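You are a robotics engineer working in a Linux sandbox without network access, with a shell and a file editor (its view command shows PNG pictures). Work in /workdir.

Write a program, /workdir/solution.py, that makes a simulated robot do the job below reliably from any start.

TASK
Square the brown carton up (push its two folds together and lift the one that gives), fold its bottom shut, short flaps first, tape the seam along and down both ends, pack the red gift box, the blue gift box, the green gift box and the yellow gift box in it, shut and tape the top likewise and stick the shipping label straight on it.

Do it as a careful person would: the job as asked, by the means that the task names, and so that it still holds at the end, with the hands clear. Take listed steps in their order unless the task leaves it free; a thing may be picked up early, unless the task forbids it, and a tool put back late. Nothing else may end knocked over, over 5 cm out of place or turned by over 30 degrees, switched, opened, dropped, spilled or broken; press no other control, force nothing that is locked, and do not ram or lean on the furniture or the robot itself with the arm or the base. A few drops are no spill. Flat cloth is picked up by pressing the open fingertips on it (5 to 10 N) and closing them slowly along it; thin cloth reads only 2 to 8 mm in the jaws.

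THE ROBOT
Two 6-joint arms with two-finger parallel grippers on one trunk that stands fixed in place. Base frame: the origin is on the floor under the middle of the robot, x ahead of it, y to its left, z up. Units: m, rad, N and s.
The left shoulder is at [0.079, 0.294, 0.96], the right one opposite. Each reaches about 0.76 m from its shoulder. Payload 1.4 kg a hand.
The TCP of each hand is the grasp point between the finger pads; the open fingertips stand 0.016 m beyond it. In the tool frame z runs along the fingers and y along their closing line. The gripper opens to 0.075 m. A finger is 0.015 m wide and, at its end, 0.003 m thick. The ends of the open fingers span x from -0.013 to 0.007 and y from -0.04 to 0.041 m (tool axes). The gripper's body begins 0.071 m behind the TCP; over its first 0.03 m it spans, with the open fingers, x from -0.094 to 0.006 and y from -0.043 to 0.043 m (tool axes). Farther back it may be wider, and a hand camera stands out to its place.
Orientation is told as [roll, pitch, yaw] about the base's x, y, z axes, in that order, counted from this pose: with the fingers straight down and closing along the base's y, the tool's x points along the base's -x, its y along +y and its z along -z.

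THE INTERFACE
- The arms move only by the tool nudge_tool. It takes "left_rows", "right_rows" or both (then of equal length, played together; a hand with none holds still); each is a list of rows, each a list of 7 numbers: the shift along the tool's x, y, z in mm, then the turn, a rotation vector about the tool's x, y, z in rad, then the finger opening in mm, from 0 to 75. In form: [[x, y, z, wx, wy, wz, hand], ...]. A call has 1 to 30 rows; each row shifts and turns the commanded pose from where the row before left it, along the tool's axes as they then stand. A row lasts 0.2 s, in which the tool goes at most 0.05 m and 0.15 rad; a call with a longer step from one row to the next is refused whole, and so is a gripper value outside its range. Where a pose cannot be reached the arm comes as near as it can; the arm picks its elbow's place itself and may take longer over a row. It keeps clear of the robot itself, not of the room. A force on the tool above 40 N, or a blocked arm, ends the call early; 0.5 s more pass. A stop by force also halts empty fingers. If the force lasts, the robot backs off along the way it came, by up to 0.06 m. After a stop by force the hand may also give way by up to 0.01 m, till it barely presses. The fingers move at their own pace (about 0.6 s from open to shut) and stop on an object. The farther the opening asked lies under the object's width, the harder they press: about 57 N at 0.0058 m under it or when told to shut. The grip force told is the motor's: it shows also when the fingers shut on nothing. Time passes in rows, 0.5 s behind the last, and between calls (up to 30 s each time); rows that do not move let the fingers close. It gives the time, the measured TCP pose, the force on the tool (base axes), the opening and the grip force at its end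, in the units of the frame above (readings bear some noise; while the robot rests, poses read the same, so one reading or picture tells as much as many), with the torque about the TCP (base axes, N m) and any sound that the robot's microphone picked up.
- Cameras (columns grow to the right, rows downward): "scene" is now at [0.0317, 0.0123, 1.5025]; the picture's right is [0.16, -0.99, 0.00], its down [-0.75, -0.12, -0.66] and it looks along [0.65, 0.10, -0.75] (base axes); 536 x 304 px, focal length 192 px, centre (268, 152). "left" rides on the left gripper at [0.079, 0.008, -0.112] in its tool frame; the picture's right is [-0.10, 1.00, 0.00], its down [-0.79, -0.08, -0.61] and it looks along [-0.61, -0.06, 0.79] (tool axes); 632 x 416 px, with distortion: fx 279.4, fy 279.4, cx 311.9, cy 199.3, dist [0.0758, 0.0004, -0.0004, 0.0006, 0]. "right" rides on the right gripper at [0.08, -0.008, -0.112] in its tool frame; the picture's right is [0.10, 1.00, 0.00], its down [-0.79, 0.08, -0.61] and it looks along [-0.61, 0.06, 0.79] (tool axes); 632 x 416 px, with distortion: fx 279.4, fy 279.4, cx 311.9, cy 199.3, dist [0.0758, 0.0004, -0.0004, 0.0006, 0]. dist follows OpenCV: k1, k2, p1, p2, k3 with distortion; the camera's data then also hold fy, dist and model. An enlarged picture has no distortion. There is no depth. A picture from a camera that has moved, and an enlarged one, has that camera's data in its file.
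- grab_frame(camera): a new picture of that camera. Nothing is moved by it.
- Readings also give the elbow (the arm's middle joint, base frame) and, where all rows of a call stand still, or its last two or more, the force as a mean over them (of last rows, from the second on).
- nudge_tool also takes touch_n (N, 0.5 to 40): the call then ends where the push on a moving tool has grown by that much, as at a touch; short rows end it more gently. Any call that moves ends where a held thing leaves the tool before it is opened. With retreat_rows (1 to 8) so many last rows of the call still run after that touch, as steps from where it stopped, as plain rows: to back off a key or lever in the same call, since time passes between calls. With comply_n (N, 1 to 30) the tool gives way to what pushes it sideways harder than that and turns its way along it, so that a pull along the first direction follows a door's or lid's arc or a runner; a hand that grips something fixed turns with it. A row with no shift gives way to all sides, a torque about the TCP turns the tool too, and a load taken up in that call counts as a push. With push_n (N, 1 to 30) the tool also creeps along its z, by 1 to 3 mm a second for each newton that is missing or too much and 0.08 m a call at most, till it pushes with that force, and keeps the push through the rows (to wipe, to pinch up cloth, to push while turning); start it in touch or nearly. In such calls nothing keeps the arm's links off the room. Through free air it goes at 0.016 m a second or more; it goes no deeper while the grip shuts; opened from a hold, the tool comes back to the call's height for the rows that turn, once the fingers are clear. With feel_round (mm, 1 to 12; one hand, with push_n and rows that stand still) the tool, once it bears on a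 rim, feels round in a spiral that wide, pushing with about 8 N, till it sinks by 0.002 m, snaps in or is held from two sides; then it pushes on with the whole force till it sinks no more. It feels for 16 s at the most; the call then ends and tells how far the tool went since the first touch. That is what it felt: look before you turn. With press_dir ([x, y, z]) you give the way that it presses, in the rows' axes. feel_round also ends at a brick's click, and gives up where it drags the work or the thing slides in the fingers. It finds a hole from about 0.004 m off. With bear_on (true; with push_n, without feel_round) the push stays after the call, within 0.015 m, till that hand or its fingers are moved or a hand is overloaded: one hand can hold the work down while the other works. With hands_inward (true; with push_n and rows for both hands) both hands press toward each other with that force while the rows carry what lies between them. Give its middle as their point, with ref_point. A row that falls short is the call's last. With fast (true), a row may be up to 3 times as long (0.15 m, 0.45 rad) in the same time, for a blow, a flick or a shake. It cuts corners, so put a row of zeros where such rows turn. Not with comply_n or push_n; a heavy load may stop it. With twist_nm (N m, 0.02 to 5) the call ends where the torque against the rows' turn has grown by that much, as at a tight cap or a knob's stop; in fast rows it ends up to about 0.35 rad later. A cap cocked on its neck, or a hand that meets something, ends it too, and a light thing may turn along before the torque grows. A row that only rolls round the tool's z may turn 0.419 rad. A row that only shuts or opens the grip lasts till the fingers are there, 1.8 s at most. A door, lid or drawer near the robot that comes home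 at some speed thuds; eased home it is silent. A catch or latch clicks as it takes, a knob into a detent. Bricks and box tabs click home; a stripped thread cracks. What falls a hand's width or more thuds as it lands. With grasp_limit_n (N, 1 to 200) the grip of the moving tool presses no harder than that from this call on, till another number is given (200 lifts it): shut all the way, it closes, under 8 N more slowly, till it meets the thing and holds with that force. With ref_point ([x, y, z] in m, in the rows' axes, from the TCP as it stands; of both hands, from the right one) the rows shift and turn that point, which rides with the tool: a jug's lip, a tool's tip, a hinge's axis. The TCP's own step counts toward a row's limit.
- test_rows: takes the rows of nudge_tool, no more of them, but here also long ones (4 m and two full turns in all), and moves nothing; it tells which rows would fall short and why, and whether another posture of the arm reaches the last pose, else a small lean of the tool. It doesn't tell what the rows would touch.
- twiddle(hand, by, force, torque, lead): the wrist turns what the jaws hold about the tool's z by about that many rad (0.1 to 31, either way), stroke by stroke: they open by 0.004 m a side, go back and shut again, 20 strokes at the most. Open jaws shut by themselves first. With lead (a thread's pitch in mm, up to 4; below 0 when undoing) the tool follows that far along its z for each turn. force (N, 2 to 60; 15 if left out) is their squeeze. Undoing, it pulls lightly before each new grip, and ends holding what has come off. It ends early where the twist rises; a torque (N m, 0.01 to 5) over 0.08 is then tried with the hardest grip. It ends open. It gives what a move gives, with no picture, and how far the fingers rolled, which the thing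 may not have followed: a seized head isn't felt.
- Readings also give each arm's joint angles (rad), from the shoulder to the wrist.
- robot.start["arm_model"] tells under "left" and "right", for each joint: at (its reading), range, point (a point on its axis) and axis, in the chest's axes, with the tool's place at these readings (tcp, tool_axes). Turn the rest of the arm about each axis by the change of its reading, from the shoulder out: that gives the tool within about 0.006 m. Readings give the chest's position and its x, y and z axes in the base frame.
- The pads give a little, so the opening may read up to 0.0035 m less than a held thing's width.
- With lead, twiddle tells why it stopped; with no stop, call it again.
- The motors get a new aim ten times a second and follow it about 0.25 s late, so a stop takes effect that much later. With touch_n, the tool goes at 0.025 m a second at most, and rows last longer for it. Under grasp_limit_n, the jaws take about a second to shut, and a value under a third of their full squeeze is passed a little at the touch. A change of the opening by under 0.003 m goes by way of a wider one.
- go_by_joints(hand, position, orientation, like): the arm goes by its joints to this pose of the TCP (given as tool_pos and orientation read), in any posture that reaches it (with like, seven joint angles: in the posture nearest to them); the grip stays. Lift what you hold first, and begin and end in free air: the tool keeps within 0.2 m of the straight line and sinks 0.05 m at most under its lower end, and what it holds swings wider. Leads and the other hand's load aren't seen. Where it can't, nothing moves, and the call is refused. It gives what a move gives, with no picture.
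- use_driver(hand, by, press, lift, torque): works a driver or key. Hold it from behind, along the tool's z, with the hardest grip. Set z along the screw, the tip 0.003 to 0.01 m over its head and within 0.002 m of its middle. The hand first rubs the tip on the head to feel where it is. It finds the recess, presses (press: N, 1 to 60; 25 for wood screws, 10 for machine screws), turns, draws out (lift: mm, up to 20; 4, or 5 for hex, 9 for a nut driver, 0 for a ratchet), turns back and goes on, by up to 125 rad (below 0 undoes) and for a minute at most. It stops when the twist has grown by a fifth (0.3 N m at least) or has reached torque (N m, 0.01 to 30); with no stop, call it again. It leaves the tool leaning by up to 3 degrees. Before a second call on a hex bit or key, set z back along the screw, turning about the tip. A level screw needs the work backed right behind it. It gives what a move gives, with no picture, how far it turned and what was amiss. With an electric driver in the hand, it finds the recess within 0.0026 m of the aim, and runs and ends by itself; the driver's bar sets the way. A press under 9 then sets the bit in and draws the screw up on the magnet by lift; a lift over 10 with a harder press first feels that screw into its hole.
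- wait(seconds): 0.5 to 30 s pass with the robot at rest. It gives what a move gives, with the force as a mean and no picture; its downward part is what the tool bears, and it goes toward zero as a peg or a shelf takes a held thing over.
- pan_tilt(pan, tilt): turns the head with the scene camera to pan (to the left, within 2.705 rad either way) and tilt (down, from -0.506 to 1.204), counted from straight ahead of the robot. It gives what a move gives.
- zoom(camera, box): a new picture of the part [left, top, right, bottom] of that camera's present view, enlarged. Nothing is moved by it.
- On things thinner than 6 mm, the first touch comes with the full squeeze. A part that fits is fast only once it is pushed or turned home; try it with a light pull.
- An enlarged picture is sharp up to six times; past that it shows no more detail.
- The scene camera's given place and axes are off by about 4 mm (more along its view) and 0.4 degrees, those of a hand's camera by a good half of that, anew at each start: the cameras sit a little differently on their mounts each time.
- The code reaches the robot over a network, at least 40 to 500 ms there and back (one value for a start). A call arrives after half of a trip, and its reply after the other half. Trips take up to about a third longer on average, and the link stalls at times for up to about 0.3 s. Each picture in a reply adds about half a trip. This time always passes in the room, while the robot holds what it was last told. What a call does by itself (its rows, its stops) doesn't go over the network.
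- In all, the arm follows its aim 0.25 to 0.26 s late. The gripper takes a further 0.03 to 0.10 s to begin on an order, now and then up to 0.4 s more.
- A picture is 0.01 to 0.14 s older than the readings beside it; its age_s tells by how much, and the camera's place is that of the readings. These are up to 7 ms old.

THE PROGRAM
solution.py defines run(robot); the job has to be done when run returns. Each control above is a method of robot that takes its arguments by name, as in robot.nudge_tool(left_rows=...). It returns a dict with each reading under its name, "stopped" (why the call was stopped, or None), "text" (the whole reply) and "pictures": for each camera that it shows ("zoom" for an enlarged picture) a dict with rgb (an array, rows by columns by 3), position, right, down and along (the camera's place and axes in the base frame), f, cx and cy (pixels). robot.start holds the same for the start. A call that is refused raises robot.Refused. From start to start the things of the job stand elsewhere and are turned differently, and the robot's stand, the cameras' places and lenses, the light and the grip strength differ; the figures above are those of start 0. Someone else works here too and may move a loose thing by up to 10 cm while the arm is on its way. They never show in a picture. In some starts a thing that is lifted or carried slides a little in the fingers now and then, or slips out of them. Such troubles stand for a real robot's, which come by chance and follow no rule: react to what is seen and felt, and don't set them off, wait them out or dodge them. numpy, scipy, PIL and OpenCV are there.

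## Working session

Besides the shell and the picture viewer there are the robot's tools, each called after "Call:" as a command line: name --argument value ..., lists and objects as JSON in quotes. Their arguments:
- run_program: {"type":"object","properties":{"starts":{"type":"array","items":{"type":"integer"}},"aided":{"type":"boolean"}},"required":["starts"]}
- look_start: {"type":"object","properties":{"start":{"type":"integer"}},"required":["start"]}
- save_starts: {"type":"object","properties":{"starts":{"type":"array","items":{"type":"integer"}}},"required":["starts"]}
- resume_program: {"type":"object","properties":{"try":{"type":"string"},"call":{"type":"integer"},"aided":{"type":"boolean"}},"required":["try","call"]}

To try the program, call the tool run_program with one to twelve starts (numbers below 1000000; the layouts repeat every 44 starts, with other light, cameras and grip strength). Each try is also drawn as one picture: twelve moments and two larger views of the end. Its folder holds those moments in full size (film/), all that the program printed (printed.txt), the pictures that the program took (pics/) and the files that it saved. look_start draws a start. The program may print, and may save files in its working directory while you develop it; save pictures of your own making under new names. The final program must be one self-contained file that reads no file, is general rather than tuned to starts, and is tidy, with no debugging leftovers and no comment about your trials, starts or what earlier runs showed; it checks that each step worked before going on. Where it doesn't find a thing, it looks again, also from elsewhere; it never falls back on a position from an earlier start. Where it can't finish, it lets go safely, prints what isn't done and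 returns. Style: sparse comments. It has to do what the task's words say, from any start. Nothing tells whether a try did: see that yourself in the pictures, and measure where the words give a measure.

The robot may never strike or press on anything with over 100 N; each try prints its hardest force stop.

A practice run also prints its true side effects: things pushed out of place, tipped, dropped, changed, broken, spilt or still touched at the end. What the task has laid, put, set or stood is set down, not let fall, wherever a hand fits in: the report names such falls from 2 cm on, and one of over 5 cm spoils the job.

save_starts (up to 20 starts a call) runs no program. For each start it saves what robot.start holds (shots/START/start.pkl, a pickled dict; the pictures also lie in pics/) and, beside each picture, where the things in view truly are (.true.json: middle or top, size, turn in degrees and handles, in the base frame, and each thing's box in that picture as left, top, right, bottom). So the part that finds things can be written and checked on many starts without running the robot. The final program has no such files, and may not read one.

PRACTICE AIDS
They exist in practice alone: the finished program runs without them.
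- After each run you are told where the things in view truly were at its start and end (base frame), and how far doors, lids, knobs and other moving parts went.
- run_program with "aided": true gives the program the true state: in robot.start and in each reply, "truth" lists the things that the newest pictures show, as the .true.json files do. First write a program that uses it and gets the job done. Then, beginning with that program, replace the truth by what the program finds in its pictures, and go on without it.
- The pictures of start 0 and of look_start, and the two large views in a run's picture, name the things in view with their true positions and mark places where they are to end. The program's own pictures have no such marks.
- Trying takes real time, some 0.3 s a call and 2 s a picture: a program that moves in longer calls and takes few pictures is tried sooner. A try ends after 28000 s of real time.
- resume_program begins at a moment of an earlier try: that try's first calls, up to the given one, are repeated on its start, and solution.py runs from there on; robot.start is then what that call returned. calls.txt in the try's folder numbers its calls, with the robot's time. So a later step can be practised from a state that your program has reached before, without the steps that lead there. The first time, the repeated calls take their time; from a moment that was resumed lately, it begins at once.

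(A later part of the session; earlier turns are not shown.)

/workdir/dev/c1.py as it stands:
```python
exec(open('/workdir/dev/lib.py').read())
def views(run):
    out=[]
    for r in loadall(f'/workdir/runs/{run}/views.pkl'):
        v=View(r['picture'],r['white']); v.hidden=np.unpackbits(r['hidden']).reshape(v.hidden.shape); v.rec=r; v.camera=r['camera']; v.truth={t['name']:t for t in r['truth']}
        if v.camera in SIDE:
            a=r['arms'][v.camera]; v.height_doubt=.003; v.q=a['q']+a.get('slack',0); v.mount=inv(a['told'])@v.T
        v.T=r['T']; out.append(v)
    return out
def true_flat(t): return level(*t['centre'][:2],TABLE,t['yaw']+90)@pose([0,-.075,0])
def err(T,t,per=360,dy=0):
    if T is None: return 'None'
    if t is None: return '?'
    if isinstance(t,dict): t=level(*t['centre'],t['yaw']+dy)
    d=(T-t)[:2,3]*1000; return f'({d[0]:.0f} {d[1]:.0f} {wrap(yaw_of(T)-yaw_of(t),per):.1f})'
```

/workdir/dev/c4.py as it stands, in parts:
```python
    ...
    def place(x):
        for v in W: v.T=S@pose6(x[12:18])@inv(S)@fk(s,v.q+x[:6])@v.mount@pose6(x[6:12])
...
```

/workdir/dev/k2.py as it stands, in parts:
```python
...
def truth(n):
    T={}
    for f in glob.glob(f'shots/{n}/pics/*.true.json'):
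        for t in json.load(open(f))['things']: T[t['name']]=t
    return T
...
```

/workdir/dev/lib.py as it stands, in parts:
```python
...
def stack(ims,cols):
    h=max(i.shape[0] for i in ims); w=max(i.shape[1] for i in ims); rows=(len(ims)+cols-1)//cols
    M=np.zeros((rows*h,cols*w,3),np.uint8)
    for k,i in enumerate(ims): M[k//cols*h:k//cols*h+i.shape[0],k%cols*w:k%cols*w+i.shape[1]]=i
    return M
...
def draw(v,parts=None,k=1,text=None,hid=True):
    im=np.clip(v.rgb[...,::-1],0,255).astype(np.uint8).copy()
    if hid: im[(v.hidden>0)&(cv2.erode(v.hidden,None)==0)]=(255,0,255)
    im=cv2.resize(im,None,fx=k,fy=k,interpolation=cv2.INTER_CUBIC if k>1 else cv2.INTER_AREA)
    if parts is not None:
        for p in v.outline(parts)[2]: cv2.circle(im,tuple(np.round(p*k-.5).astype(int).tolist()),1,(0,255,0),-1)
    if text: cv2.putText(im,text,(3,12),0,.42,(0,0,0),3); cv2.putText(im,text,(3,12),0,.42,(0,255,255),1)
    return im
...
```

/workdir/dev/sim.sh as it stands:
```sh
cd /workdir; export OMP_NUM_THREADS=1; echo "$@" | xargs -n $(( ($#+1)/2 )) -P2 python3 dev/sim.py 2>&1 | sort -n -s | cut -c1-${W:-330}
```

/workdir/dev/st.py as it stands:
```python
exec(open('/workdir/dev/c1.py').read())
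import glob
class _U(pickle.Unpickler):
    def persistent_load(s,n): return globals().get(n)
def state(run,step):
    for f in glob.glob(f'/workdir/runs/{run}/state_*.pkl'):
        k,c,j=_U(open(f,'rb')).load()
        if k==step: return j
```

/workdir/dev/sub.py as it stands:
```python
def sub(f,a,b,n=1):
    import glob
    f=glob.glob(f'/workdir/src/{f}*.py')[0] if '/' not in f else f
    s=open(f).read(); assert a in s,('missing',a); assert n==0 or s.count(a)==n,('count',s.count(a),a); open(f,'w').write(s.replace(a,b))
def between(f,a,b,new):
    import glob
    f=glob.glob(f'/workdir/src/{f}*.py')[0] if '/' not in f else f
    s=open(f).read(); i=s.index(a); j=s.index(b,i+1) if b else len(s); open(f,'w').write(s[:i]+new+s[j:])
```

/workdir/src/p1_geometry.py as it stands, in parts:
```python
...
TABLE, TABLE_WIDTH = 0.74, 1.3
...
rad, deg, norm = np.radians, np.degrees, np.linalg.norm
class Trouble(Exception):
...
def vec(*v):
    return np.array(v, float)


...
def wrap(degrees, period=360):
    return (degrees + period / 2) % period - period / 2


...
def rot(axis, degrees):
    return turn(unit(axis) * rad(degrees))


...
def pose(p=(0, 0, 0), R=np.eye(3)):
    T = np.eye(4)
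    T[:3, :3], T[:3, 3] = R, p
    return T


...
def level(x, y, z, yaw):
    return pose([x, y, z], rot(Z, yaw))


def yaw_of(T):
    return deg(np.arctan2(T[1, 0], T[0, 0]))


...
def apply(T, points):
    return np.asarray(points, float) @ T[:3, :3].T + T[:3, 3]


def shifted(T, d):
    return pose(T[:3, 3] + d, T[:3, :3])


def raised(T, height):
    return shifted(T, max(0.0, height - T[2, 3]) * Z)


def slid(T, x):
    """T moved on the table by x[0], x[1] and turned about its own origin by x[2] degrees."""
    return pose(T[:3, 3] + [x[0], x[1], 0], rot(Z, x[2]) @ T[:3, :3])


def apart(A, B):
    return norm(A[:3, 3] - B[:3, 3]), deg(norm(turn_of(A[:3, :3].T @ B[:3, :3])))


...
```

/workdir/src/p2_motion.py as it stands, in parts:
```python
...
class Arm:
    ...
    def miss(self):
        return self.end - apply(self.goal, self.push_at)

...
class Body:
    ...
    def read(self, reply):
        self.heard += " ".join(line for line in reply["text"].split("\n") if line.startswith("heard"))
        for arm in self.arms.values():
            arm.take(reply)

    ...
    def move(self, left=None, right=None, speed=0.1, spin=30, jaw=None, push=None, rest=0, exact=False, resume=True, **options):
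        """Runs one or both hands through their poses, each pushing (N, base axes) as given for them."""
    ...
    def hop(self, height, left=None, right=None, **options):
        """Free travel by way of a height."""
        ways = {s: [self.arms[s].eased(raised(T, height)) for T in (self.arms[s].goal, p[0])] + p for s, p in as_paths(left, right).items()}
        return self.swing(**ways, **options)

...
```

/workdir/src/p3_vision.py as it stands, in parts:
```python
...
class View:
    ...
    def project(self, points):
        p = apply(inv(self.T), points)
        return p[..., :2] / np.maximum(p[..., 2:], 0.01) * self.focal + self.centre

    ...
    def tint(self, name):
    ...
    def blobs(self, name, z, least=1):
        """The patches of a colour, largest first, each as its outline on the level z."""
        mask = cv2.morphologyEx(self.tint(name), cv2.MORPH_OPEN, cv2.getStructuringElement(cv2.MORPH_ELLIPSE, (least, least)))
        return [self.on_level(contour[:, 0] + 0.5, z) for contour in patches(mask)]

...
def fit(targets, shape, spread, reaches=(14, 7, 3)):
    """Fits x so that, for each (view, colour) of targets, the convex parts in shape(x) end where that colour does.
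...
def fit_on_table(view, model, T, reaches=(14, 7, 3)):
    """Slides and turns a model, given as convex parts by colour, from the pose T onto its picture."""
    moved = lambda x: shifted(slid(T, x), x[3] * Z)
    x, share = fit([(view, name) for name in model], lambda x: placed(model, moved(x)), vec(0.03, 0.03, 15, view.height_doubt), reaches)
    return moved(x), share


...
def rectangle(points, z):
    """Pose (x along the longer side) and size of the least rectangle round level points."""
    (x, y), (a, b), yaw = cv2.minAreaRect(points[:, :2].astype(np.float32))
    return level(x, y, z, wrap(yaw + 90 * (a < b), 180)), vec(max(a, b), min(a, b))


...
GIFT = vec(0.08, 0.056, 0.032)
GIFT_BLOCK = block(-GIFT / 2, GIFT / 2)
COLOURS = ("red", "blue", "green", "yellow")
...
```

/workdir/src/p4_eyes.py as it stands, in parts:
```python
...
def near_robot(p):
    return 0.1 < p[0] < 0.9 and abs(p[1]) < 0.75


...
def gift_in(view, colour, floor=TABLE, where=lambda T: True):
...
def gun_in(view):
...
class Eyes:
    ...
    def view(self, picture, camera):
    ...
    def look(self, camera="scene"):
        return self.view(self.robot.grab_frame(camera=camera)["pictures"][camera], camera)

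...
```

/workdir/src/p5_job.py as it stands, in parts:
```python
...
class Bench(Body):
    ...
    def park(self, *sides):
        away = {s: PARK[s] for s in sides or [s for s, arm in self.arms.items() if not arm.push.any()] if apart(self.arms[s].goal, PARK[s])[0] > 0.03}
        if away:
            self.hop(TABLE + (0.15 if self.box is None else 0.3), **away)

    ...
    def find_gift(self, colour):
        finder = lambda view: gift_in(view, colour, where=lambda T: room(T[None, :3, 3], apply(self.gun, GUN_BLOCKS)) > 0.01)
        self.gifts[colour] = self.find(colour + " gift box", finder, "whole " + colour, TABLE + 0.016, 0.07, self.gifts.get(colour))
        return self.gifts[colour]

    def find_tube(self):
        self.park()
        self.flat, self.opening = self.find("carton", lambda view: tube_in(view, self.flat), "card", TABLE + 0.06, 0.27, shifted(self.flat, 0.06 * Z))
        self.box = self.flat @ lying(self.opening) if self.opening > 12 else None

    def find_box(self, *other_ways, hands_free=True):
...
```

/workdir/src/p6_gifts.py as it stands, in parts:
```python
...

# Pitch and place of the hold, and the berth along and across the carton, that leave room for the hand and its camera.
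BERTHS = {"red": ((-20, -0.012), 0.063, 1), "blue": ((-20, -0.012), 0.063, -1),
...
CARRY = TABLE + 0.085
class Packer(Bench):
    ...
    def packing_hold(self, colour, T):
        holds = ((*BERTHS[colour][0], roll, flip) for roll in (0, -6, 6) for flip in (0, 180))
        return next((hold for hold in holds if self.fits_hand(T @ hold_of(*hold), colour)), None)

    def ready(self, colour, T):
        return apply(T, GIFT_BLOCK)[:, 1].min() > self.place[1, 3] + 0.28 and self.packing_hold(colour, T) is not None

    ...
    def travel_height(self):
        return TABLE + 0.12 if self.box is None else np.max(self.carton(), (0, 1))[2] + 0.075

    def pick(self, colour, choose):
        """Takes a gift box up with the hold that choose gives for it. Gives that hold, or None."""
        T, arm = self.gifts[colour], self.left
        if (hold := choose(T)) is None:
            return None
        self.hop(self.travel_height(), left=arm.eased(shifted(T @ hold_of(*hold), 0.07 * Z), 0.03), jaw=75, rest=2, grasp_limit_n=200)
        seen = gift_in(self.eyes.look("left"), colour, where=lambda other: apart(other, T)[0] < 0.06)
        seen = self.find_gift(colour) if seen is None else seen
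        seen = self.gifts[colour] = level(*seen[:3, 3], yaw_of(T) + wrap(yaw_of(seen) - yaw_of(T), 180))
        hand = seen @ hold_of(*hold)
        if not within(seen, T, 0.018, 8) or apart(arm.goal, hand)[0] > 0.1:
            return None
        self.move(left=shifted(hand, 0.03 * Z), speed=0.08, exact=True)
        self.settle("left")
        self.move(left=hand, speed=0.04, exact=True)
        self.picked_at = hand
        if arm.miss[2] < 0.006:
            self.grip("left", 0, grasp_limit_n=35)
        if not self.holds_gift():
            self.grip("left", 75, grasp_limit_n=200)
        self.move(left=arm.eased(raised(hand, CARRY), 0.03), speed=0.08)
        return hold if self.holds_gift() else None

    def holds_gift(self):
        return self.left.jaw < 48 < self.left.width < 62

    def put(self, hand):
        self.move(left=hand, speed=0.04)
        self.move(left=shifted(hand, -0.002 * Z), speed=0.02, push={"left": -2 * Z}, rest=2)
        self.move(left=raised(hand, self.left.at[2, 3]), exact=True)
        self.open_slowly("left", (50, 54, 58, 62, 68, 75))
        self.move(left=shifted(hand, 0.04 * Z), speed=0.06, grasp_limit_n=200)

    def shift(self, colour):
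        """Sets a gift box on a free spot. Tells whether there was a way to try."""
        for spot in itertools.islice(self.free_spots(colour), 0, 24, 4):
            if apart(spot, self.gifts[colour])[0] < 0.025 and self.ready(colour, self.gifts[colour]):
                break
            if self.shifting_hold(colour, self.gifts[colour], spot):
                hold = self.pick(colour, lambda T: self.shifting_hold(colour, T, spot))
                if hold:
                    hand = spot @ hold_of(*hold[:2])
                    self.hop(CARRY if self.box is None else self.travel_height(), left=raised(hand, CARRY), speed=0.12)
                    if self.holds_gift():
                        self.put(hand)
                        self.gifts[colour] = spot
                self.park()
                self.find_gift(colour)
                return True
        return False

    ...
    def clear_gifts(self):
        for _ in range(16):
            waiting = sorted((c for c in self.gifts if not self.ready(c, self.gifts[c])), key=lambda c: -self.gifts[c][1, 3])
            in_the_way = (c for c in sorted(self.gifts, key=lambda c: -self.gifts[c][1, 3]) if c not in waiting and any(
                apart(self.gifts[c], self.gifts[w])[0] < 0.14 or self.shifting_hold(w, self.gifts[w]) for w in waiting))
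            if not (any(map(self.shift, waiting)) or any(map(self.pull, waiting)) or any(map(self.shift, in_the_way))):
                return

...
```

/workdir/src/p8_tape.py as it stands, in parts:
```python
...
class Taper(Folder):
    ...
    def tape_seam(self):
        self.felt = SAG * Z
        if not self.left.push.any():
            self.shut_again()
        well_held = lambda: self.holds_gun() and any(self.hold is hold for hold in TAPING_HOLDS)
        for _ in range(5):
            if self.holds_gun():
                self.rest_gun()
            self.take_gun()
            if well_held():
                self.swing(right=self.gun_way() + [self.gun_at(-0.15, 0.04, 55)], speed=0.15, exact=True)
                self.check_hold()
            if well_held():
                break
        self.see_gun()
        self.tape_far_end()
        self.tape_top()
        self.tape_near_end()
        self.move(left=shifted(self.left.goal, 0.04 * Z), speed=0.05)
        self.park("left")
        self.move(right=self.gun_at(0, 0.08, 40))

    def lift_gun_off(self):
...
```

```bash
cd /workdir; cat > dev/c28.py <<'E'
exec(open('/workdir/dev/st.py').read())
def gi(view, colour, floor=TABLE):
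    fits = []
    for name in ("whole " + colour, "whole faint " + colour):
        for blob in view.blobs(name, floor + GIFT[2] / 2)[:5]:
            T, size = rectangle(blob, floor + GIFT[2] / 2)
            if 0.05 < size[0] < 0.15 and 0.03 < size[1] < 0.12 and near_robot(T[:3, 3]):
                reach = np.clip(0.014 * view.focal[0] / apart(T, view.T)[0], 4, 24)
                fits += [fit_on_table(view, {name: [GIFT_BLOCK]}, slid(T, (0, 0, a)), (reach, reach, reach / 2, 3)) for a in (0, 45, 90, 135)]
    return max(fits,key=lambda f:f[1],default=(None,0))
for run in sys.argv[1:]:
    n=0; last=None
    for v in views(run):
        if v.camera=='scene' and v.focal[0]>850:
            for c in COLOURS:
                m=v.tint('whole '+c)
                if m[152,268]:
                    a,b=gi(v,c),gi(v,c,TABLE+GIFT[2])
                    if a[0] is not None and (last is None or apart(last,a[0])[0]>.01): print(run[-2:],v.rec['call'],c,a[0][:2,3],f'{a[1]:.2f} {b[1]:.2f}',end=' | '); last=a[0]
    print()
E
timeout 550 python3 dev/c28.py 064_start33 064_start34 064_start35 064_start38 064_start40
```

```text
33 55 red [ 0.4485 -0.3836] 0.50 0.39 | 33 56 red [0.5261 0.3894] 0.80 0.49 | 33 60 blue [0.378  0.4319] 0.86 0.46 | 33 63 green [0.2649 0.4708] 0.88 0.63 | 33 66 yellow [0.535  0.2624] 0.82 0.49 | 33 83 yellow [0.5818 0.5453] 0.74 0.85 | 33 103 red [0.5787 0.495 ] 0.62 0.53 | 33 107 yellow [0.5818 0.5453] 0.75 0.87 | 33 119 red [0.5787 0.4949] 0.63 0.50 | 33 119 yellow [0.5819 0.5453] 0.74 0.89 | 33 127 red [0.5787 0.4949] 0.63 0.53 | 33 131 yellow [0.5818 0.5456] 0.77 0.90 | 33 189 red [0.5787 0.4949] 0.62 0.52 | 33 193 yellow [0.5818 0.5452] 0.74 0.89 | 33 213 red [0.5787 0.4949] 0.67 0.53 | 33 221 yellow [0.5818 0.5454] 0.75 0.85 | 33 440 yellow [0.5645 0.5302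] 0.38 0.43 | 33 459 red [0.5969 0.469 ] 0.63 0.49 | 33 459 yellow [0.5622 0.5281] 0.36 0.44 | 33 482 red [0.5969 0.4693] 0.68 0.48 | 33 497 red [0.5471 0.3989] 0.83 0.48 | 33 515 yellow [0.4772 0.4999] 0.82 0.51 | 33 536 blue [0.3781 0.432 ] 0.81 0.56 | 33 557 green [0.2647 0.4707] 0.88 0.49 | 33 577 yellow [0.4772 0.4999] 0.82 0.46 | 
34 55 red [ 0.5676 -0.5613] 0.35 0.30 | 34 56 red [0.4944 0.1376] 0.99 0.55 | 34 59 blue [0.5276 0.3044] 0.97 0.55 | 34 62 green [0.6151 0.1414] 0.88 0.50 | 34 65 yellow [ 0.6253 -0.03  ] 0.83 0.50 | 34 82 green [0.3388 0.4168] 1.00 0.48 | 34 95 red [0.4952 0.1373] 1.00 0.54 | 34 111 red [0.537  0.4186] 1.00 0.46 | 34 116 yellow [0.5794 0.0118] 0.88 0.46 | 34 132 yellow [0.3459 0.3165] 1.00 0.41 | 34 351 red [0.5371 0.4186] 0.94 0.47 | 34 372 blue [0.5277 0.3044] 0.99 0.55 | 34 394 green [0.3387 0.4167] 1.00 0.40 | 34 414 yellow [0.3459 0.3165] 1.00 0.41 | 
35 56 red [ 0.5115 -0.2762] 0.46 0.51 | 35 57 red [0.3721 0.3437] 1.00 0.40 | 35 61 blue [0.3504 0.5322] 0.92 0.42 | 35 64 green [0.628  0.2961] 0.80 0.49 | 35 67 yellow [0.477  0.5093] 0.74 0.44 | 35 101 green [0.5386 0.4271] 0.77 0.44 | 35 315 red [0.3722 0.3437] 1.00 0.40 | 35 336 blue [0.3504 0.5322] 0.93 0.43 | 35 358 green [0.5385 0.4271] 0.80 0.45 | 35 380 yellow [0.4769 0.5092] 0.72 0.44 | 
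38 55 red [ 0.5313 -0.4705] 0.52 0.31 | 38 56 red [0.3449 0.4302] 0.74 0.63 | 38 60 blue [0.3261 0.3185] 0.92 0.48 | 38 63 green [0.4677 0.2303] 0.75 0.43 | 38 66 yellow [0.5194 0.4084] 0.99 0.44 | 38 83 yellow [0.5193 0.4601] 0.79 0.43 | 38 99 green [0.5183 0.3448] 0.75 0.42 | 38 313 red [0.3452 0.4302] 0.76 0.54 | 38 335 blue [0.326  0.3185] 0.97 0.46 | 38 356 green [0.5182 0.3448] 0.74 0.43 | 38 377 yellow [0.5193 0.4602] 0.79 0.44 | 
40 56 red [ 0.5044 -0.5831] 0.55 0.54 | 40 57 red [0.4352 0.1673] 0.99 0.46 | 40 60 blue [0.3025 0.1969] 0.91 0.46 | 40 63 green [0.3702 0.3394] 0.99 0.44 | 40 66 yellow [0.546  0.1894] 0.95 0.48 | 40 81 blue [0.5406 0.4187] 1.00 0.45 | 40 109 yellow [0.2796 0.416 ] 1.00 0.48 | 40 125 red [0.5439 0.3143] 0.89 0.48 | 40 378 blue [0.5409 0.4189] 0.78 0.48 | 40 399 green [0.3702 0.3394] 1.00 0.44 | 40 421 yellow [0.2796 0.416 ] 0.98 0.49 | 
```

```bash
cd /workdir; sed -n 1,110p src/p1_geometry.py; cat dev/sub.py; grep -n "gift_in" src/*.py dev/sim*.py
```

```text
"""Erects a carton, tapes its bottom, packs four gift boxes, tapes its top and labels it."""
import itertools
import re

import cv2
import numpy as np
from scipy.ndimage import map_coordinates, median_filter
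from scipy.optimize import least_squares
from scipy.spatial.transform import Rotation

TABLE, TABLE_WIDTH = 0.74, 1.3
X, Y, Z = np.eye(3)
DOWN = np.diag([-1.0, 1.0, -1.0])
SIDE = {"left": 1.0, "right": -1.0}
rad, deg, norm = np.radians, np.degrees, np.linalg.norm


class Trouble(Exception):
    pass


# ---------------------------------------------------------------- geometry

def vec(*v):
    return np.array(v, float)


def unit(v):
    return np.asarray(v, float) / norm(v)


def sin(degrees):
    return np.sin(rad(degrees))


def cos(degrees):
    return np.cos(rad(degrees))


def wrap(degrees, period=360):
    return (degrees + period / 2) % period - period / 2


def turn(vector):
    return cv2.Rodrigues(np.array(vector, float))[0]


def turn_of(R):
    return Rotation.from_matrix(R).as_rotvec()


def rot(axis, degrees):
    return turn(unit(axis) * rad(degrees))


def axes(z, x):
    z = unit(z)
    x = unit(x - z * (z @ x))
    return np.column_stack([x, np.cross(z, x), z])


def pose(p=(0, 0, 0), R=np.eye(3)):
    T = np.eye(4)
    T[:3, :3], T[:3, 3] = R, p
    return T


def small(x):
    return pose(x[:3], turn(x[3:6]))


def level(x, y, z, yaw):
    return pose([x, y, z], rot(Z, yaw))


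def yaw_of(T):
    return deg(np.arctan2(T[1, 0], T[0, 0]))


def inv(T):
    return pose(-T[:3, :3].T @ T[:3, 3], T[:3, :3].T)


def apply(T, points):
    return np.asarray(points, float) @ T[:3, :3].T + T[:3, 3]


def shifted(T, d):
    return pose(T[:3, 3] + d, T[:3, :3])


def raised(T, height):
    return shifted(T, max(0.0, height - T[2, 3]) * Z)


def slid(T, x):
    """T moved on the table by x[0], x[1] and turned about its own origin by x[2] degrees."""
    return pose(T[:3, 3] + [x[0], x[1], 0], rot(Z, x[2]) @ T[:3, :3])


def apart(A, B):
    return norm(A[:3, 3] - B[:3, 3]), deg(norm(turn_of(A[:3, :3].T @ B[:3, :3])))


def within(A, B, distance, degrees):
    return bool(np.all(np.less(apart(A, B), (distance, degrees))))


def blend(A, B, s):
    return pose(A[:3, 3] + s * (B[:3, 3] - A[:3, 3]), A[:3, :3] @ turn(turn_of(A[:3, :3].T @ B[:3, :3]) * s))
def sub(f,a,b,n=1):
    import glob
    f=glob.glob(f'/workdir/src/{f}*.py')[0] if '/' not in f else f
    s=open(f).read(); assert a in s,('missing',a); assert n==0 or s.count(a)==n,('count',s.count(a),a); open(f,'w').write(s.replace(a,b))
def between(f,a,b,new):
    import glob
    f=glob.glob(f'/workdir/src/{f}*.py')[0] if '/' not in f else f
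    s=open(f).read(); i=s.index(a); j=s.index(b,i+1) if b else len(s); open(f,'w').write(s[:i]+new+s[j:])
src/p4_eyes.py:63:def gift_in(view, colour, floor=TABLE, where=lambda T: True):
src/p5_job.py:62:        finder = lambda view: gift_in(view, colour, where=lambda T: room(T[None, :3, 3], apply(self.gun, GUN_BLOCKS)) > 0.01)
src/p6_gifts.py:59:        seen = gift_in(self.eyes.look("left"), colour, where=lambda other: apart(other, T)[0] < 0.06)
dev/sim.py:53:gift_in=lambda *a,**k:None
```

```bash
cd /workdir; cat > /tmp/e.py <<'E'
exec(open('/workdir/dev/sub.py').read())
between('p4','def gift_in(','def gun_in(','''def gift_in(view, colour, where):
    """A gift box as it lies on the table, else on top of another one, else leaning on something."""
    def leaning(name, T, reaches):
        def moved(x):
            tipped = slid(T, x) @ pose(R=rot(X, x[3]) @ rot(Y, x[4]))
            return shifted(tipped, (TABLE + x[5] - apply(tipped, GIFT_BLOCK)[:, 2].min()) * Z)

        x, share = fit([(view, name)], lambda x: [[apply(moved(x), GIFT_BLOCK)]], vec(0.03, 0.03, 15, 6, 6, view.height_doubt), reaches)
        return moved(x), share

    def lying_level(name, T, reaches):
        return fit_on_table(view, {name: [GIFT_BLOCK]}, T, reaches)

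    fits, tilts = [], [rot(axis, 25) for axis in (X, -X, Y, -Y)]
    for doubt, fitted, z, turns in ((0, lying_level, 0.016, [np.eye(3)]), (0.05, lying_level, 0.048, [np.eye(3)]), (0.18, leaning, 0.03, tilts)):
        for name in ("whole " + colour, "whole faint " + colour) if best(fits, 0.86 - doubt) is None else ():
            for blob in view.blobs(name, TABLE + z)[:5]:
                T, size = rectangle(blob, TABLE + z)
                if 0.05 < size[0] < 0.15 and 0.03 < size[1] < 0.12 and near_robot(T[:3, 3]) and where(T):
                    reach = np.clip(0.014 * view.focal[0] / apart(T, view.T)[0], 4, 24)
                    for yaw, R in itertools.product((0, 45, 90, 135), turns):
                        found, share = fitted(name, slid(T, (0, 0, yaw)) @ pose(R=R), (reach, reach, reach / 2, 3))
                        fits.append((found, share - doubt))
    return best(fits, 0.55)


''')
E
python3 /tmp/e.py; cat > dev/c28.py <<'E'
exec(open('/workdir/dev/st.py').read())
import time
ims=[]
_b=best
def best(f,l):
    global SH
    SH=max([x[1] for x in f],default=0); return _b(f,l)
for run,lo,hi,c in [('064_start33',83,85,'yellow'),('064_start33',431,440,'yellow'),('064_start33',457,462,'yellow'),('063_start45',75,92,'green')]:
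    for v in views(run):
        if lo<=v.rec['call']<=hi and (v.camera!='scene' or v.focal[0]>850):
            t=time.time(); T=gift_in(v,c,lambda T:True); tr=v.truth.get(c+' gift box')
            print(run,v.rec['call'],v.camera,None if T is None else (T[:3,3],T[:3,2],round(yaw_of(T))),f'{SH:.2f} {time.time()-t:.1f}s',tr and (tr['centre'],tr['yaw'],tr['tilt']))
            ims.append(cv2.resize(draw(v,None if T is None else [apply(T,GIFT_BLOCK)],text=str(v.rec['call'])),(400,250)))
cv2.imwrite('/tmp/a.png',stack(ims,4))
E
rm -f /tmp/a.png; python3 dev/c28.py
```

```text
064_start33 83 scene (array([0.5583, 0.5223, 0.788 ]), array([0., 0., 1.]), 88) 0.80 0.4s None
064_start33 85 left (array([0.55  , 0.5286, 0.792 ]), array([0., 0., 1.]), 90) 0.93 0.4s None
064_start33 431 left None 0.48 0.2s None
064_start33 432 scene (array([0.5583, 0.5242, 0.788 ]), array([0., 0., 1.]), 90) 0.73 0.4s None
064_start33 440 scene (array([0.5524, 0.5185, 0.7702]), array([-0.386 ,  0.4437,  0.8088]), 43) 0.80 1.8s None
064_start33 459 scene (array([0.552 , 0.518 , 0.7706]), array([-0.3844,  0.4503,  0.8059]), 43) 0.80 1.8s None
064_start33 461 left (array([0.5451, 0.5269, 0.7859]), array([0., 0., 1.]), 43) 0.74 0.5s None
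063_start45 78 scene (array([0.3682, 0.2682, 0.756 ]), array([0., 0., 1.]), 56) 0.74 0.5s ([0.363, 0.263, 0.773], -34.0, 23)
063_start45 80 left None 0.00 0.0s ([0.363, 0.263, 0.773], -34.0, 23)
```

View /tmp/a.png

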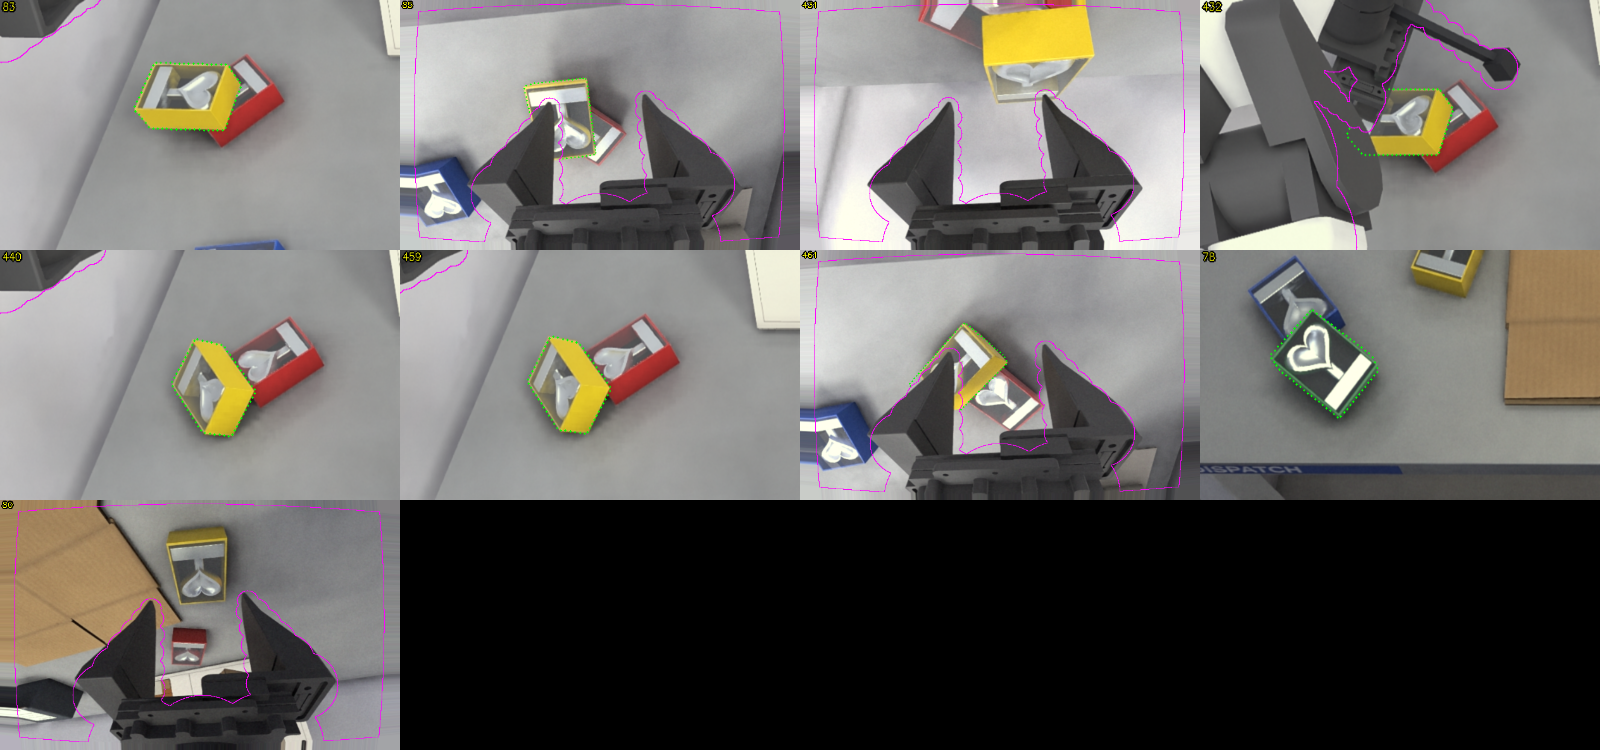

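```bash
cd /workdir; cat > /tmp/e.py <<'E'
exec(open('/workdir/dev/sub.py').read())
between('p4','def gift_in(','def gun_in(','''def gift_patches(view, colour, z):
    for name in ("whole " + colour, "whole faint " + colour):
        for T, size in (rectangle(blob, z) for blob in view.blobs(name, z)[:5]):
            if 0.05 < size[0] < 0.15 and 0.03 < size[1] < 0.12 and near_robot(T[:3, 3]):
                yield name, T


def gift_fit(view, name, T, floor, tipping=0.001, doubt=0.0):
    def moved(x):
        tipped = slid(T, x) @ pose(R=rot(X, x[3]) @ rot(Y, x[4]))
        return shifted(tipped, (floor + x[5] - apply(tipped, GIFT_BLOCK)[:, 2].min()) * Z)

    reach = np.clip(0.014 * view.focal[0] / apart(T, view.T)[0], 4, 24)
    spread = vec(0.03, 0.03, 15, tipping, tipping, view.height_doubt)
    x, share = fit([(view, name)], lambda x: [[apply(moved(x), GIFT_BLOCK)]], spread, (reach, reach, reach / 2, 3))
    return moved(x), share - doubt


def gift_in(view, colour, where):
    """A gift box that lies on the table, else on top of another one, else leans on something."""
    def starts(floor):
        return [(name, slid(T, (0, 0, a))) for name, T in gift_patches(view, colour, floor + GIFT[2] / 2) if where(T) for a in (0, 45, 90, 135)]

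    fits = [gift_fit(view, name, T, TABLE) for name, T in starts(TABLE)]
    if best(fits, 0.8) is None:
        fits += [gift_fit(view, name, T, TABLE + GIFT[2], doubt=0.05) for name, T in starts(TABLE + GIFT[2])]
        fits += [gift_fit(view, name, T @ pose(R=rot(axis, 25)), TABLE, 6, 0.18) for name, T in starts(TABLE) for axis in (X, -X, Y, -Y)]
    return best(fits, 0.55)


def gift_near(view, colour, T):
    floor = apply(T, GIFT_BLOCK)[:, 2].min()
    return best([gift_fit(view, name, slid(T, (*(patch - T)[:2, 3], a)), floor)
                 for name, patch in gift_patches(view, colour, T[2, 3]) if apart(patch, T)[0] < 0.06 for a in (0, 45, 90, -45)], 0.55)


''')
sub('p1','import itertools\n','import contextlib\nimport itertools\n')
sub('p5','''    def find_tube(self):''','''    def update_gifts(self):
        """One that is hidden keeps its place until its own turn comes."""
        self.park()
        for colour in self.gifts:
            with contextlib.suppress(Trouble):
                self.find_gift(colour)

    def find_tube(self):''')
sub('p6','''        seen = gift_in(self.eyes.look("left"), colour, where=lambda other: apart(other, T)[0] < 0.06)
''','''        seen = gift_near(self.eyes.look("left"), colour, T)
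''')
sub('p6','''level(*seen[:3, 3], yaw_of(T) + wrap(yaw_of(seen) - yaw_of(T), 180))''','''min(seen, seen @ pose(R=rot(Z, 180)), key=lambda way: apart(way, T)[1])''')
sub('p6','''        return apply(T, GIFT_BLOCK)[:, 1].min() > self.place[1, 3] + 0.28 and self.packing_hold''','''        return not propped(T) and apply(T, GIFT_BLOCK)[:, 1].min() > self.place[1, 3] + 0.28 and self.packing_hold''')
sub('p6','''# Pitch and place of the hold''','''def propped(T):
    return T[2, 3] > TABLE + 0.026


# Pitch and place of the hold''')
sub('p6','''                    self.hop(CARRY if self.box is None else self.travel_height(), left=raised(hand, CARRY), speed=0.12)
                    if self.holds_gift():
                        self.put(hand)
                        self.gifts[colour] = spot
                self.park()
                self.find_gift(colour)
''','''                    self.hop(self.travel_height(), left=raised(hand, CARRY), speed=0.12)
                    if self.holds_gift():
                        self.put(hand, 0.015)
                        self.gifts[colour] = spot
''')
sub('p6','''    def put(self, hand):
        self.move(left=hand, speed=0.04)
''','''    def put(self, hand, tolerance=np.inf):
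        self.move(left=hand, speed=0.04)
        if self.left.miss[2] > tolerance:
            raise Trouble("something lies where the gift box was to go")
''')
sub('p6','''                self.park("left")
                self.find_gift(colour)
                return True''','''                self.park("left")
                return True''')
sub('p6','''        for _ in range(16):
            waiting = sorted((c for c in self.gifts if not self.ready(c, self.gifts[c])), key=lambda c: -self.gifts[c][1, 3])
            in_the_way = (c for c in sorted(self.gifts, key=lambda c: -self.gifts[c][1, 3]) if c not in waiting and any(''','''        for _ in range(16):
            self.update_gifts()
            order = sorted(self.gifts, key=lambda c: (not propped(self.gifts[c]), -self.gifts[c][1, 3]))
            waiting = [c for c in order if not self.ready(c, self.gifts[c])]
            in_the_way = (c for c in order if c not in waiting and any(''')
sub('p6','''            self.park()
            self.find_box()
            if not self.packing_hold(colour, self.find_gift(colour)):
                self.clear_gifts()''','''            self.update_gifts()
            self.find_box()
            if not self.packing_hold(colour, self.gifts[colour]) or any(map(propped, self.gifts.values())):
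                self.clear_gifts()''')
E
python3 /tmp/e.py; cat > dev/c28.py <<'E'
exec(open('/workdir/dev/st.py').read())
import time
_b=best
def best(f,l):
    global SH
    SH=max([x[1] for x in f],default=0); return _b(f,l)
n=[0,0];E=[[],[]]
for d in sorted(glob.glob('/workdir/runs/'+sys.argv[1])):
    run=d.split('/')[-1]; seen=[]
    for v in views(run):
        for c in COLOURS:
            tr=v.truth.get(c+' gift box')
            if not tr or abs(tr['centre'][2]-.763)<.004: continue
            G=level(*tr['centre'],tr['yaw']+90); px=v.project(G[:3,3])
            if v.camera=='scene' and v.focal[0]>850 and norm(px-[268,152])<60 and not any(apart(G,S)[0]<.005 for S in seen):
                seen.append(G); T=gift_in(v,c,lambda T:True); k=0
            elif v.camera=='left' and v.rec['by'].startswith('pick') and norm((v.rec['arms']['left']['goal']-G)[:2,3])<.05:
                T=gift_near(v,c,slid(G,np.random.randn(3)*[.003,.003,2])); k=1
            else: continue
            n[k]+=1
            if T is None or norm((T-G)[:3,3])>.008 or abs(wrap(yaw_of(T)-yaw_of(G),180))>4 or T[2,2]<.9999: print(run,v.rec['call'],v.camera,c,err(T,G,180),T is not None and (round(T[2,3],3),T[:3,2]),f'{SH:.2f}',tr['tilt'],flush=True)
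            else: E[k].append((T-G)[:3,3])
print(n,[np.std(e,0) for e in E])
E
(timeout 570 python3 dev/c28.py '063_*' > /tmp/o1 & timeout 570 python3 dev/c28.py '059_*' >/tmp/o2; wait); cat /tmp/o1 /tmp/o2
```

```text
063_start21 62 scene green (-8 4 2.4) (np.float64(0.763), array([ 0.1703, -0.0925,  0.981 ])) 0.80 0
063_start49 55 scene red (-6 -6 2.8) (np.float64(0.766), array([ 0.2797, -0.0412,  0.9592])) 0.76 0
063_start49 81 scene green (-5 -6 1.0) (np.float64(0.761), array([0.1642, 0.0949, 0.9818])) 0.82 0
063_start60 67 scene yellow (-8 -1 0.4) (np.float64(0.756), array([-0., -0.,  1.])) 0.94 0
063_start60 116 scene blue (-9 -3 0.9) (np.float64(0.756), array([0., 0., 1.])) 0.83 0
063_start68 367 left blue (-6 3 0.5) (np.float64(0.752), array([0., 0., 1.])) 1.00 0
[78, 67] [array([0.0023, 0.0027, 0.    ]), array([0.0031, 0.0028, 0.0017])]
059_start21 62 scene green (-8 4 2.5) (np.float64(0.763), array([ 0.1683, -0.0938,  0.9813])) 0.82 0
059_start21 105 scene green (-8 2 1.8) (np.float64(0.763), array([ 0.1939, -0.1065,  0.9752])) 0.79 0
059_start23 55 scene red (-7 -3 1.7) (np.float64(0.765), array([ 0.2418, -0.0605,  0.9684])) 0.80 0
059_start25 87 scene yellow (-6 -0 1.3) (np.float64(0.761), array([0.1571, 0.0721, 0.9849])) 0.81 0
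059_start26 60 scene blue (-5 -6 -1.4) (np.float64(0.764), array([0.1111, 0.2304, 0.9667])) 0.78 0
059_start26 98 scene green (-6 -6 1.4) (np.float64(0.762), array([0.1569, 0.057 , 0.986 ])) 0.80 0
059_start27 56 scene red (-0 -4 -2.2) (np.float64(0.766), array([0.1985, 0.2769, 0.9402])) 0.79 0
059_start28 327 left blue (-0 8 -0.3) (np.float64(0.755), array([0., 0., 1.])) 1.00 0
059_start28 384 left yellow (-5 7 0.4) (np.float64(0.757), array([-0., -0.,  1.])) 0.97 0
059_start29 56 scene red (-6 -9 -0.2) (np.float64(0.756), array([-0.,  0.,  1.])) 0.99 0
059_start29 60 scene blue (-6 -10 -1.1) (np.float64(0.756), array([-0.,  0.,  1.])) 0.87 0
059_start29 63 scene green (-9 -9 -0.8) (np.float64(0.756), array([0., 0., 1.])) 0.99 0
059_start29 66 scene yellow (-9 -10 -0.4) (np.float64(0.756), array([0., 0., 1.])) 0.96 0
059_start29 69 left yellow (-8 -4 0.1) (np.float64(0.755), array([ 0., -0.,  1.])) 0.99 0
059_start29 82 scene yellow (-12 -16 1.8) (np.float64(0.762), array([0.1666, 0.0556, 0.9845])) 0.79 0
059_start29 84 left green (-8 -5 -0.5) (np.float64(0.755), array([0., 0., 1.])) 1.00 0
059_start29 98 scene green (-14 -14 2.3) (np.float64(0.763), array([0.1842, 0.0607, 0.981 ])) 0.78 0
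059_start55 57 scene red (-6 -7 -0.7) (np.float64(0.756), array([-0.,  0.,  1.])) 0.79 0
059_start55 64 scene green (-6 -6 0.9) (np.float64(0.756), array([ 0., -0.,  1.])) 0.91 0
059_start55 67 scene yellow (-7 -7 0.8) (np.float64(0.756), array([ 0., -0.,  1.])) 1.00 0
059_start55 83 scene green (-13 -13 -2.6) (np.float64(0.762), array([0.0573, 0.1714, 0.9835])) 0.78 0
059_start55 97 scene blue (-7 -7 -0.7) (np.float64(0.756), array([-0.,  0.,  1.])) 0.76 0
059_start55 112 scene red (-7 -8 -0.4) (np.float64(0.756), array([-0.,  0.,  1.])) 0.68 0
059_start55 114 left yellow (-4 -7 0.3) (np.float64(0.755), array([0., 0., 1.])) 1.00 0
059_start55 141 scene yellow (-5 -7 0.2) (np.float64(0.756), array([ 0., -0.,  1.])) 0.98 0
[81, 66] [array([0.0028, 0.0034, 0.    ]), array([0.0023, 0.0036, 0.0016])]
```

```bash
cd /workdir; cat > /tmp/e.py <<'E'
exec(open('/workdir/dev/sub.py').read())
sub('p4','''        fits += [gift_fit(view, name, T @ pose(R=rot(axis, 25)), TABLE, 6, 0.18) for''','''    if best(fits, 0.55) is None:
        fits += [gift_fit(view, name, T @ pose(R=rot(axis, 25)), TABLE, 6, 0.3) for''')
E
python3 /tmp/e.py; sed -i 's/norm((T-G)\[:3,3\])>.008/norm((T-G)[:3,3])>.015/' dev/c28.py
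(timeout 570 python3 dev/c28.py '06[13]_*' > /tmp/o1 & timeout 570 python3 dev/c28.py '05[59]_*' >/tmp/o2; wait); cat /tmp/o1 /tmp/o2; cat dev/sim.py | head -80; cat dev/c19.py dev/t2.py dev/x7.py
```

```text
[160, 139] [array([0.0036, 0.0037, 0.    ]), array([0.0037, 0.0037, 0.0021])]
[164, 141] [array([0.0037, 0.0039, 0.    ]), array([0.004 , 0.0036, 0.0019])]
# kinematic dry run with belief = truth: reach, clearances
exec(open('/workdir/dev/c1.py').read())
import inspect,time,traceback
def caller():
    f=inspect.currentframe().f_back
    while f.f_code.co_name in ('send','move','swing','settle','grip','nudge_tool','hop','rub','carry','<lambda>','_s2'): f=f.f_back
    return f'{f.f_code.co_name}:{f.f_lineno}'
note=lambda *a:None
SURVEY=pickle.load(open('/workdir/dev/survey.pkl','rb'))
class R:
    def __init__(s,n):
        s.start=pickle.load(open(f'/workdir/shots/{n}/start.pkl','rb')); s.s=dict(s.start,stopped=None,text=''); s.t=0; s.bad={}; s.n=0
class J(Job):
    def send(s,rows,**o):
        r=s.robot; r.t+=.2*len(next(iter(rows.values())))+.8; r.n+=1; c=caller()
        def bad(k,v):
            if v<r.bad.get((c,k),9): r.bad[c,k]=v
        for i in range(0,max(len(a.trace) for a in s.arms.values()),2):
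            T={h:(a.trace[min(i,len(a.trace)-1)] if a.trace else a.goal) for h,a in s.arms.items()}
            S={h:arm_balls(h,T[h],s.arms[h].width) for h in SIDE}
            if (g:=gap(S['left'],S['right']))<.012: bad('arms',g)
            for h in rows:
                if (m:=s.arms[h].margin(T[h]))<.02: bad(h[0]+'margin',m)
                if (m:=getattr(s,'wall',.5)-max(S[h][:,1]+S[h][:,3]))<0: bad('wall',m)
                if (m:=min(S[h][:,2]-S[h][:,3])-TABLE)<-.004 and not c.startswith(("raise","lift","overb")): bad("table",m)
                if s.label is not None:
                    for nm,b in list(zip(('gun','gun','gun','feeder','leaflet'),s.fittings()))+[(k,apply(G,GIFT_BLOCK)) for k,G in s.gifts.items() if k!=s.busy]:
                        if (m:=room(S[h],[b]))<.003 and nm!=s.busy: bad(h[0]+nm,m)
                    if s.box is not None and c.split(':')[0] in ('park','pick','pack_one','take_gun','lay_gun','take_label') and (m:=room(S[h],s.carton()))<.004: bad(h[0]+'box',m)
        for a in s.arms.values():
            a.trace=[]; a.told=a.command=a.goal; a.q=a.joints(a.goal); a.width=max(a.jaw,(55 if a.side=='left' and s.busy in COLOURS else 22 if s.busy=='gun' and a.side=='right' else 0))
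        return True
    busy=None
    def holds_gift(s): return s.left.jaw==0
    def pick(s,c,f): s.busy=c; s.robot.log+=c[0]; return Job.pick(s,c,f)
    def pull(s,c):
        s.busy=c; ok=Job.pull(s,c); s.robot.log+=c[0].upper()*ok; return ok
    def bring_flat(s): s.busy=None; Job.bring_flat(s)
    def find(s,name,finder,colour,z,size,last=None): return last
    def find_box(s,hands_free=True): s.seen_flaps=s.upper; return True
    def find_tube(s): s.park(); s.opening=0 if s.box is None else 90
    def survey(s):
        t=s.t; s.park(); s.flat=true_flat(t['brown carton']) if 'brown carton' in t else level(.51,-.09,TABLE,0)
        l=t.get('shipping label',dict(centre=[.696,-.305,.815],yaw=-81)); s.label=level(*l['centre'],l['yaw']+90)
        g=t.get('red tape gun',dict(centre=[.48,-.48,.769],yaw=10)); s.gun=s.home=level(*g['centre'],g['yaw'])
        s.gifts={c:level(*t[c+' gift box']['centre'],t[c+' gift box']['yaw']+90) for c in COLOURS}
        d=max(max(T[0,3] for T in s.gifts.values())+.05,s.flat[0,3]+.14,s.label[0,3]-.03)
        s.leaflet=[apply(pose([d,.1,TABLE],rot(Y,25)),block((0,-.26,0),(.05,.26,.3)))]
        s.front=d-.44; s.wall=float(np.clip(max(max(T[1,3] for T in s.gifts.values())+.12,s.gun[1,3]+.95),.49,.64)); s.front,s.wall={11:(.14,.69),3:(.347,.528),16:(.251,.63),13:(.193,.486),1:(.292,.534)}.get(n,(s.front,s.wall)); s.eyes.look=lambda *a:None
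        if n in SURVEY: s.__dict__.update({k:v.copy() if isinstance(v,dict) else v for k,v in SURVEY[n].items()})
        s.choose_place()
J.confirm_box=lambda s:None
gift_in=lambda *a,**k:None
fit_on_table=lambda v,m,T,r:(T,1)
held_label_in=lambda v,T:T
label_in=lambda v,z=0:j.label_place()
Eyes.zoom=lambda *a:None
_row=Arm.row
def row(s,T,p,relax=False): s.trace=s.trace+[T]; return _row(s,T,p,relax)
Arm.row=row; Arm.trace=[]
if os.path.exists('/workdir/dev/sim2.py'): exec(open('/workdir/dev/sim2.py').read())
skip=os.environ.get('SKIP','').split()
for n in map(int,sys.argv[1:]):
    r=R(n); r.log=''; j=J(r); j.t=truth0(n); t0=time.time(); e=''
    for name,(_,step) in zip('survey clear square roll short turn long tape back over across r b g y short2 turn2 long2 tape2 back2 label press home'.split(),j.steps()):
        if name=='clear' and name in skip: j.gifts={c:level(x,y,.756,a) for c,(x,y,a) in zip(COLOURS,((.5,.43,0),(.5,.31,0),(.385,.43,0),(.385,.31,0)))}; continue
        try: step()
        except Trouble as x: e=f'{name}: {x} {[f"{f.name}:{f.lineno}" for f in traceback.extract_tb(x.__traceback__)[1:-1]]}'; break
        if name==os.environ.get("STOP"): r.log+=" "+str([c for c in j.gifts if not j.ready(c,j.gifts[c])]); break
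        if name=='clear': r.log+=' '+str([c for c in j.gifts if not j.ready(c,j.gifts[c])])
    print(n,j.place[:2,3],r.log,f'{r.t:.0f}s {r.n}c cpu{time.time()-t0:.0f}',e,' '.join(f'{c}/{k}{v*1000:.0f}' for (c,k),v in r.bad.items()),flush=True)
# far tail of the bottom strip as seen halfway through the turn-over
exec(open('/workdir/dev/st.py').read())
from PIL import Image
src=open('/workdir/dev/debug.py').read(); exec(src[src.index('def true_box'):src.index('def brief')])
ims=[]
for d in sorted(glob.glob(f'runs/{sys.argv[1]}_start*'),key=lambda d:int(d.split('start')[1])):
    c=[l for l in open(f'{d}/notes.txt') if l.startswith(f'== 9 ')]
    if not c: continue
    c=int(c[0].split('@')[1].split()[0])
    r=[r for r in loadall(f'{d}/views.pkl') if r['call']>c and r['by'].startswith('find_box')][0]
    v=View(r['picture'],r['white']); v.T=r['T']; B=true_box(r['truth'])
    y,z=np.meshgrid(np.arange(.06,-.06,-.0005),np.arange(-.055,.055,.0005))
    px=v.project(apply(B,np.stack([0*y+.1135*np.sign(B[2,0]),y,z],-1))); im=np.clip(np.stack([sample(v.rgb[...,k],px) for k in range(3)],-1),0,255).astype(np.uint8)
    for k in range(5): cv2.line(im,(0,int(15+40*k)),(25,int(15+40*k)),(255,255,0),1)
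    cv2.putText(im,d.split('start')[1],(30,200),0,.6,(255,255,255),2); ims.append(im)
Image.fromarray(stack(ims,6)).save('/tmp/a.png')
# tails: true (u,w) of the roller at each small step, with pitch and hold lean
import re,sys,glob
for d in sorted(glob.glob(f'/workdir/runs/{sys.argv[1]}_start{sys.argv[2] if len(sys.argv)>2 else "*"}'),key=lambda d:int(d.split('start')[1])):
    o=[]; lean=''; last=None; B0=None
    for l in open(d+'/notes.txt'):
        if l.startswith('   hold'): lean=l.split()[-1]
        m=re.search(r'#\d+ (\w+):\d+ \(([-\d ]+)\) p(\d+)',l)
        if not m: continue
        b=m[2].split(); t=re.search(r'T\(([-\d ]+)\)',l); t=t[1].split() if t else ['0','0','0']
        B=re.search(r'B\(([-\d ]+)\)',l); B=B[1].split()[0] if B else '?'
        ev='S'*l.count('snap')+'*'*l.count('rip')
        s=f"{t[2]}({abs(int(t[0]))-126})"+ev
        if m[1]=='fly_roller':
            if any('[' in x for x in o): print(d.split('start')[1].ljust(2),*o,f'B{B0}>{B}')
            o=[f"{'far' if int(b[0])<0 else 'near'} L{lean} p{m[3]}"]; B0=B
        elif m[1]=='press_tail': o.append(f'[{b[2]}/{s}]')
        elif m[1]=='run_roller': o.append(f'p{m[3]}:{s}')
        elif s!=last: o.append(s)
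        last=s
def after(job): pass
```

```bash
cd /workdir; sed -i 's/^gift_in=lambda/gift_near=lambda/' dev/sim.py; cat dev/simq.sh; ls runs/064_start31/film; ls runs/064_start31/pics | wc -l;  ls runs/064_start31/pics | tail -8; python3 -c "
from PIL import Image; import glob
for f in sorted(glob.glob('runs/064_start31/film/*'))[-4:]+['runs/064_start31/film.png']: print(f,Image.open(f).size)"; tail -c 600 runs/064_start31/calls.txt; cat $(ls runs/064_start31/pics/*.json | tail -1)
```

```text
W=${W:-330} bash /workdir/dev/sim.sh "$@" | sed 's/park:[0-9]*\/wall-[0-9]*//; s/take_label:[0-9]*\/rfeeder[-0-9]*//g'
00_0s.png
01_48s.png
02_83s.png
03_117s.png
04_194s.png
05_309s.png
06_428s.png
07_557s.png
08_695s.png
09_861s.png
10_1064s.png
11_1207s.png
256
640_zoom.json
640_zoom.png
660_zoom.json
660_zoom.png
661_zoom.json
661_zoom.png
662_scene.json
662_scene.png
runs/064_start31/film/08_695s.png (640, 400)
runs/064_start31/film/09_861s.png (640, 400)
runs/064_start31/film/10_1064s.png (640, 400)
runs/064_start31/film/11_1207s.png (640, 400)
runs/064_start31/film.png (1280, 1000)
52.9 s nudge_tool
581 1158.1 s nudge_tool
582 1158.2 s zoom
583 1158.5 s zoom
584 1160.5 s nudge_tool
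585 1163.7 s nudge_tool
586 1167.8 s nudge_tool
587 1169.6 s nudge_tool
588 1171.4 s nudge_tool
589 1174.4 s nudge_tool
590 1175.9 s nudge_tool
591 1180.9 s nudge_tool
592 1181.9 s nudge_tool
593 1183.0 s wait
594 1184.2 s nudge_tool
595 1186.0 s nudge_tool
596 1188.4 s nudge_tool
597 1191.5 s nudge_tool
598 1194.6 s nudge_tool
599 1197.1 s nudge_tool
600 1200.0 s nudge_tool
601 1204.4 s nudge_tool
602 1204.5 s zoom
603 1204.8 s zoom
604 1204.9 s grab_frame
605 1206.0 s wait
606 1207.1 s wait
{"position": [0.0243, 0.0001, 1.4917], "right": [0.002, -1.0, 0.0], "down": [-0.8421, -0.0017, -0.5394], "along": [0.5394, 0.0011, -0.8421], "f": 193.5, "cx": 268.0, "cy": 152.0, "age_s": 0.045}
```

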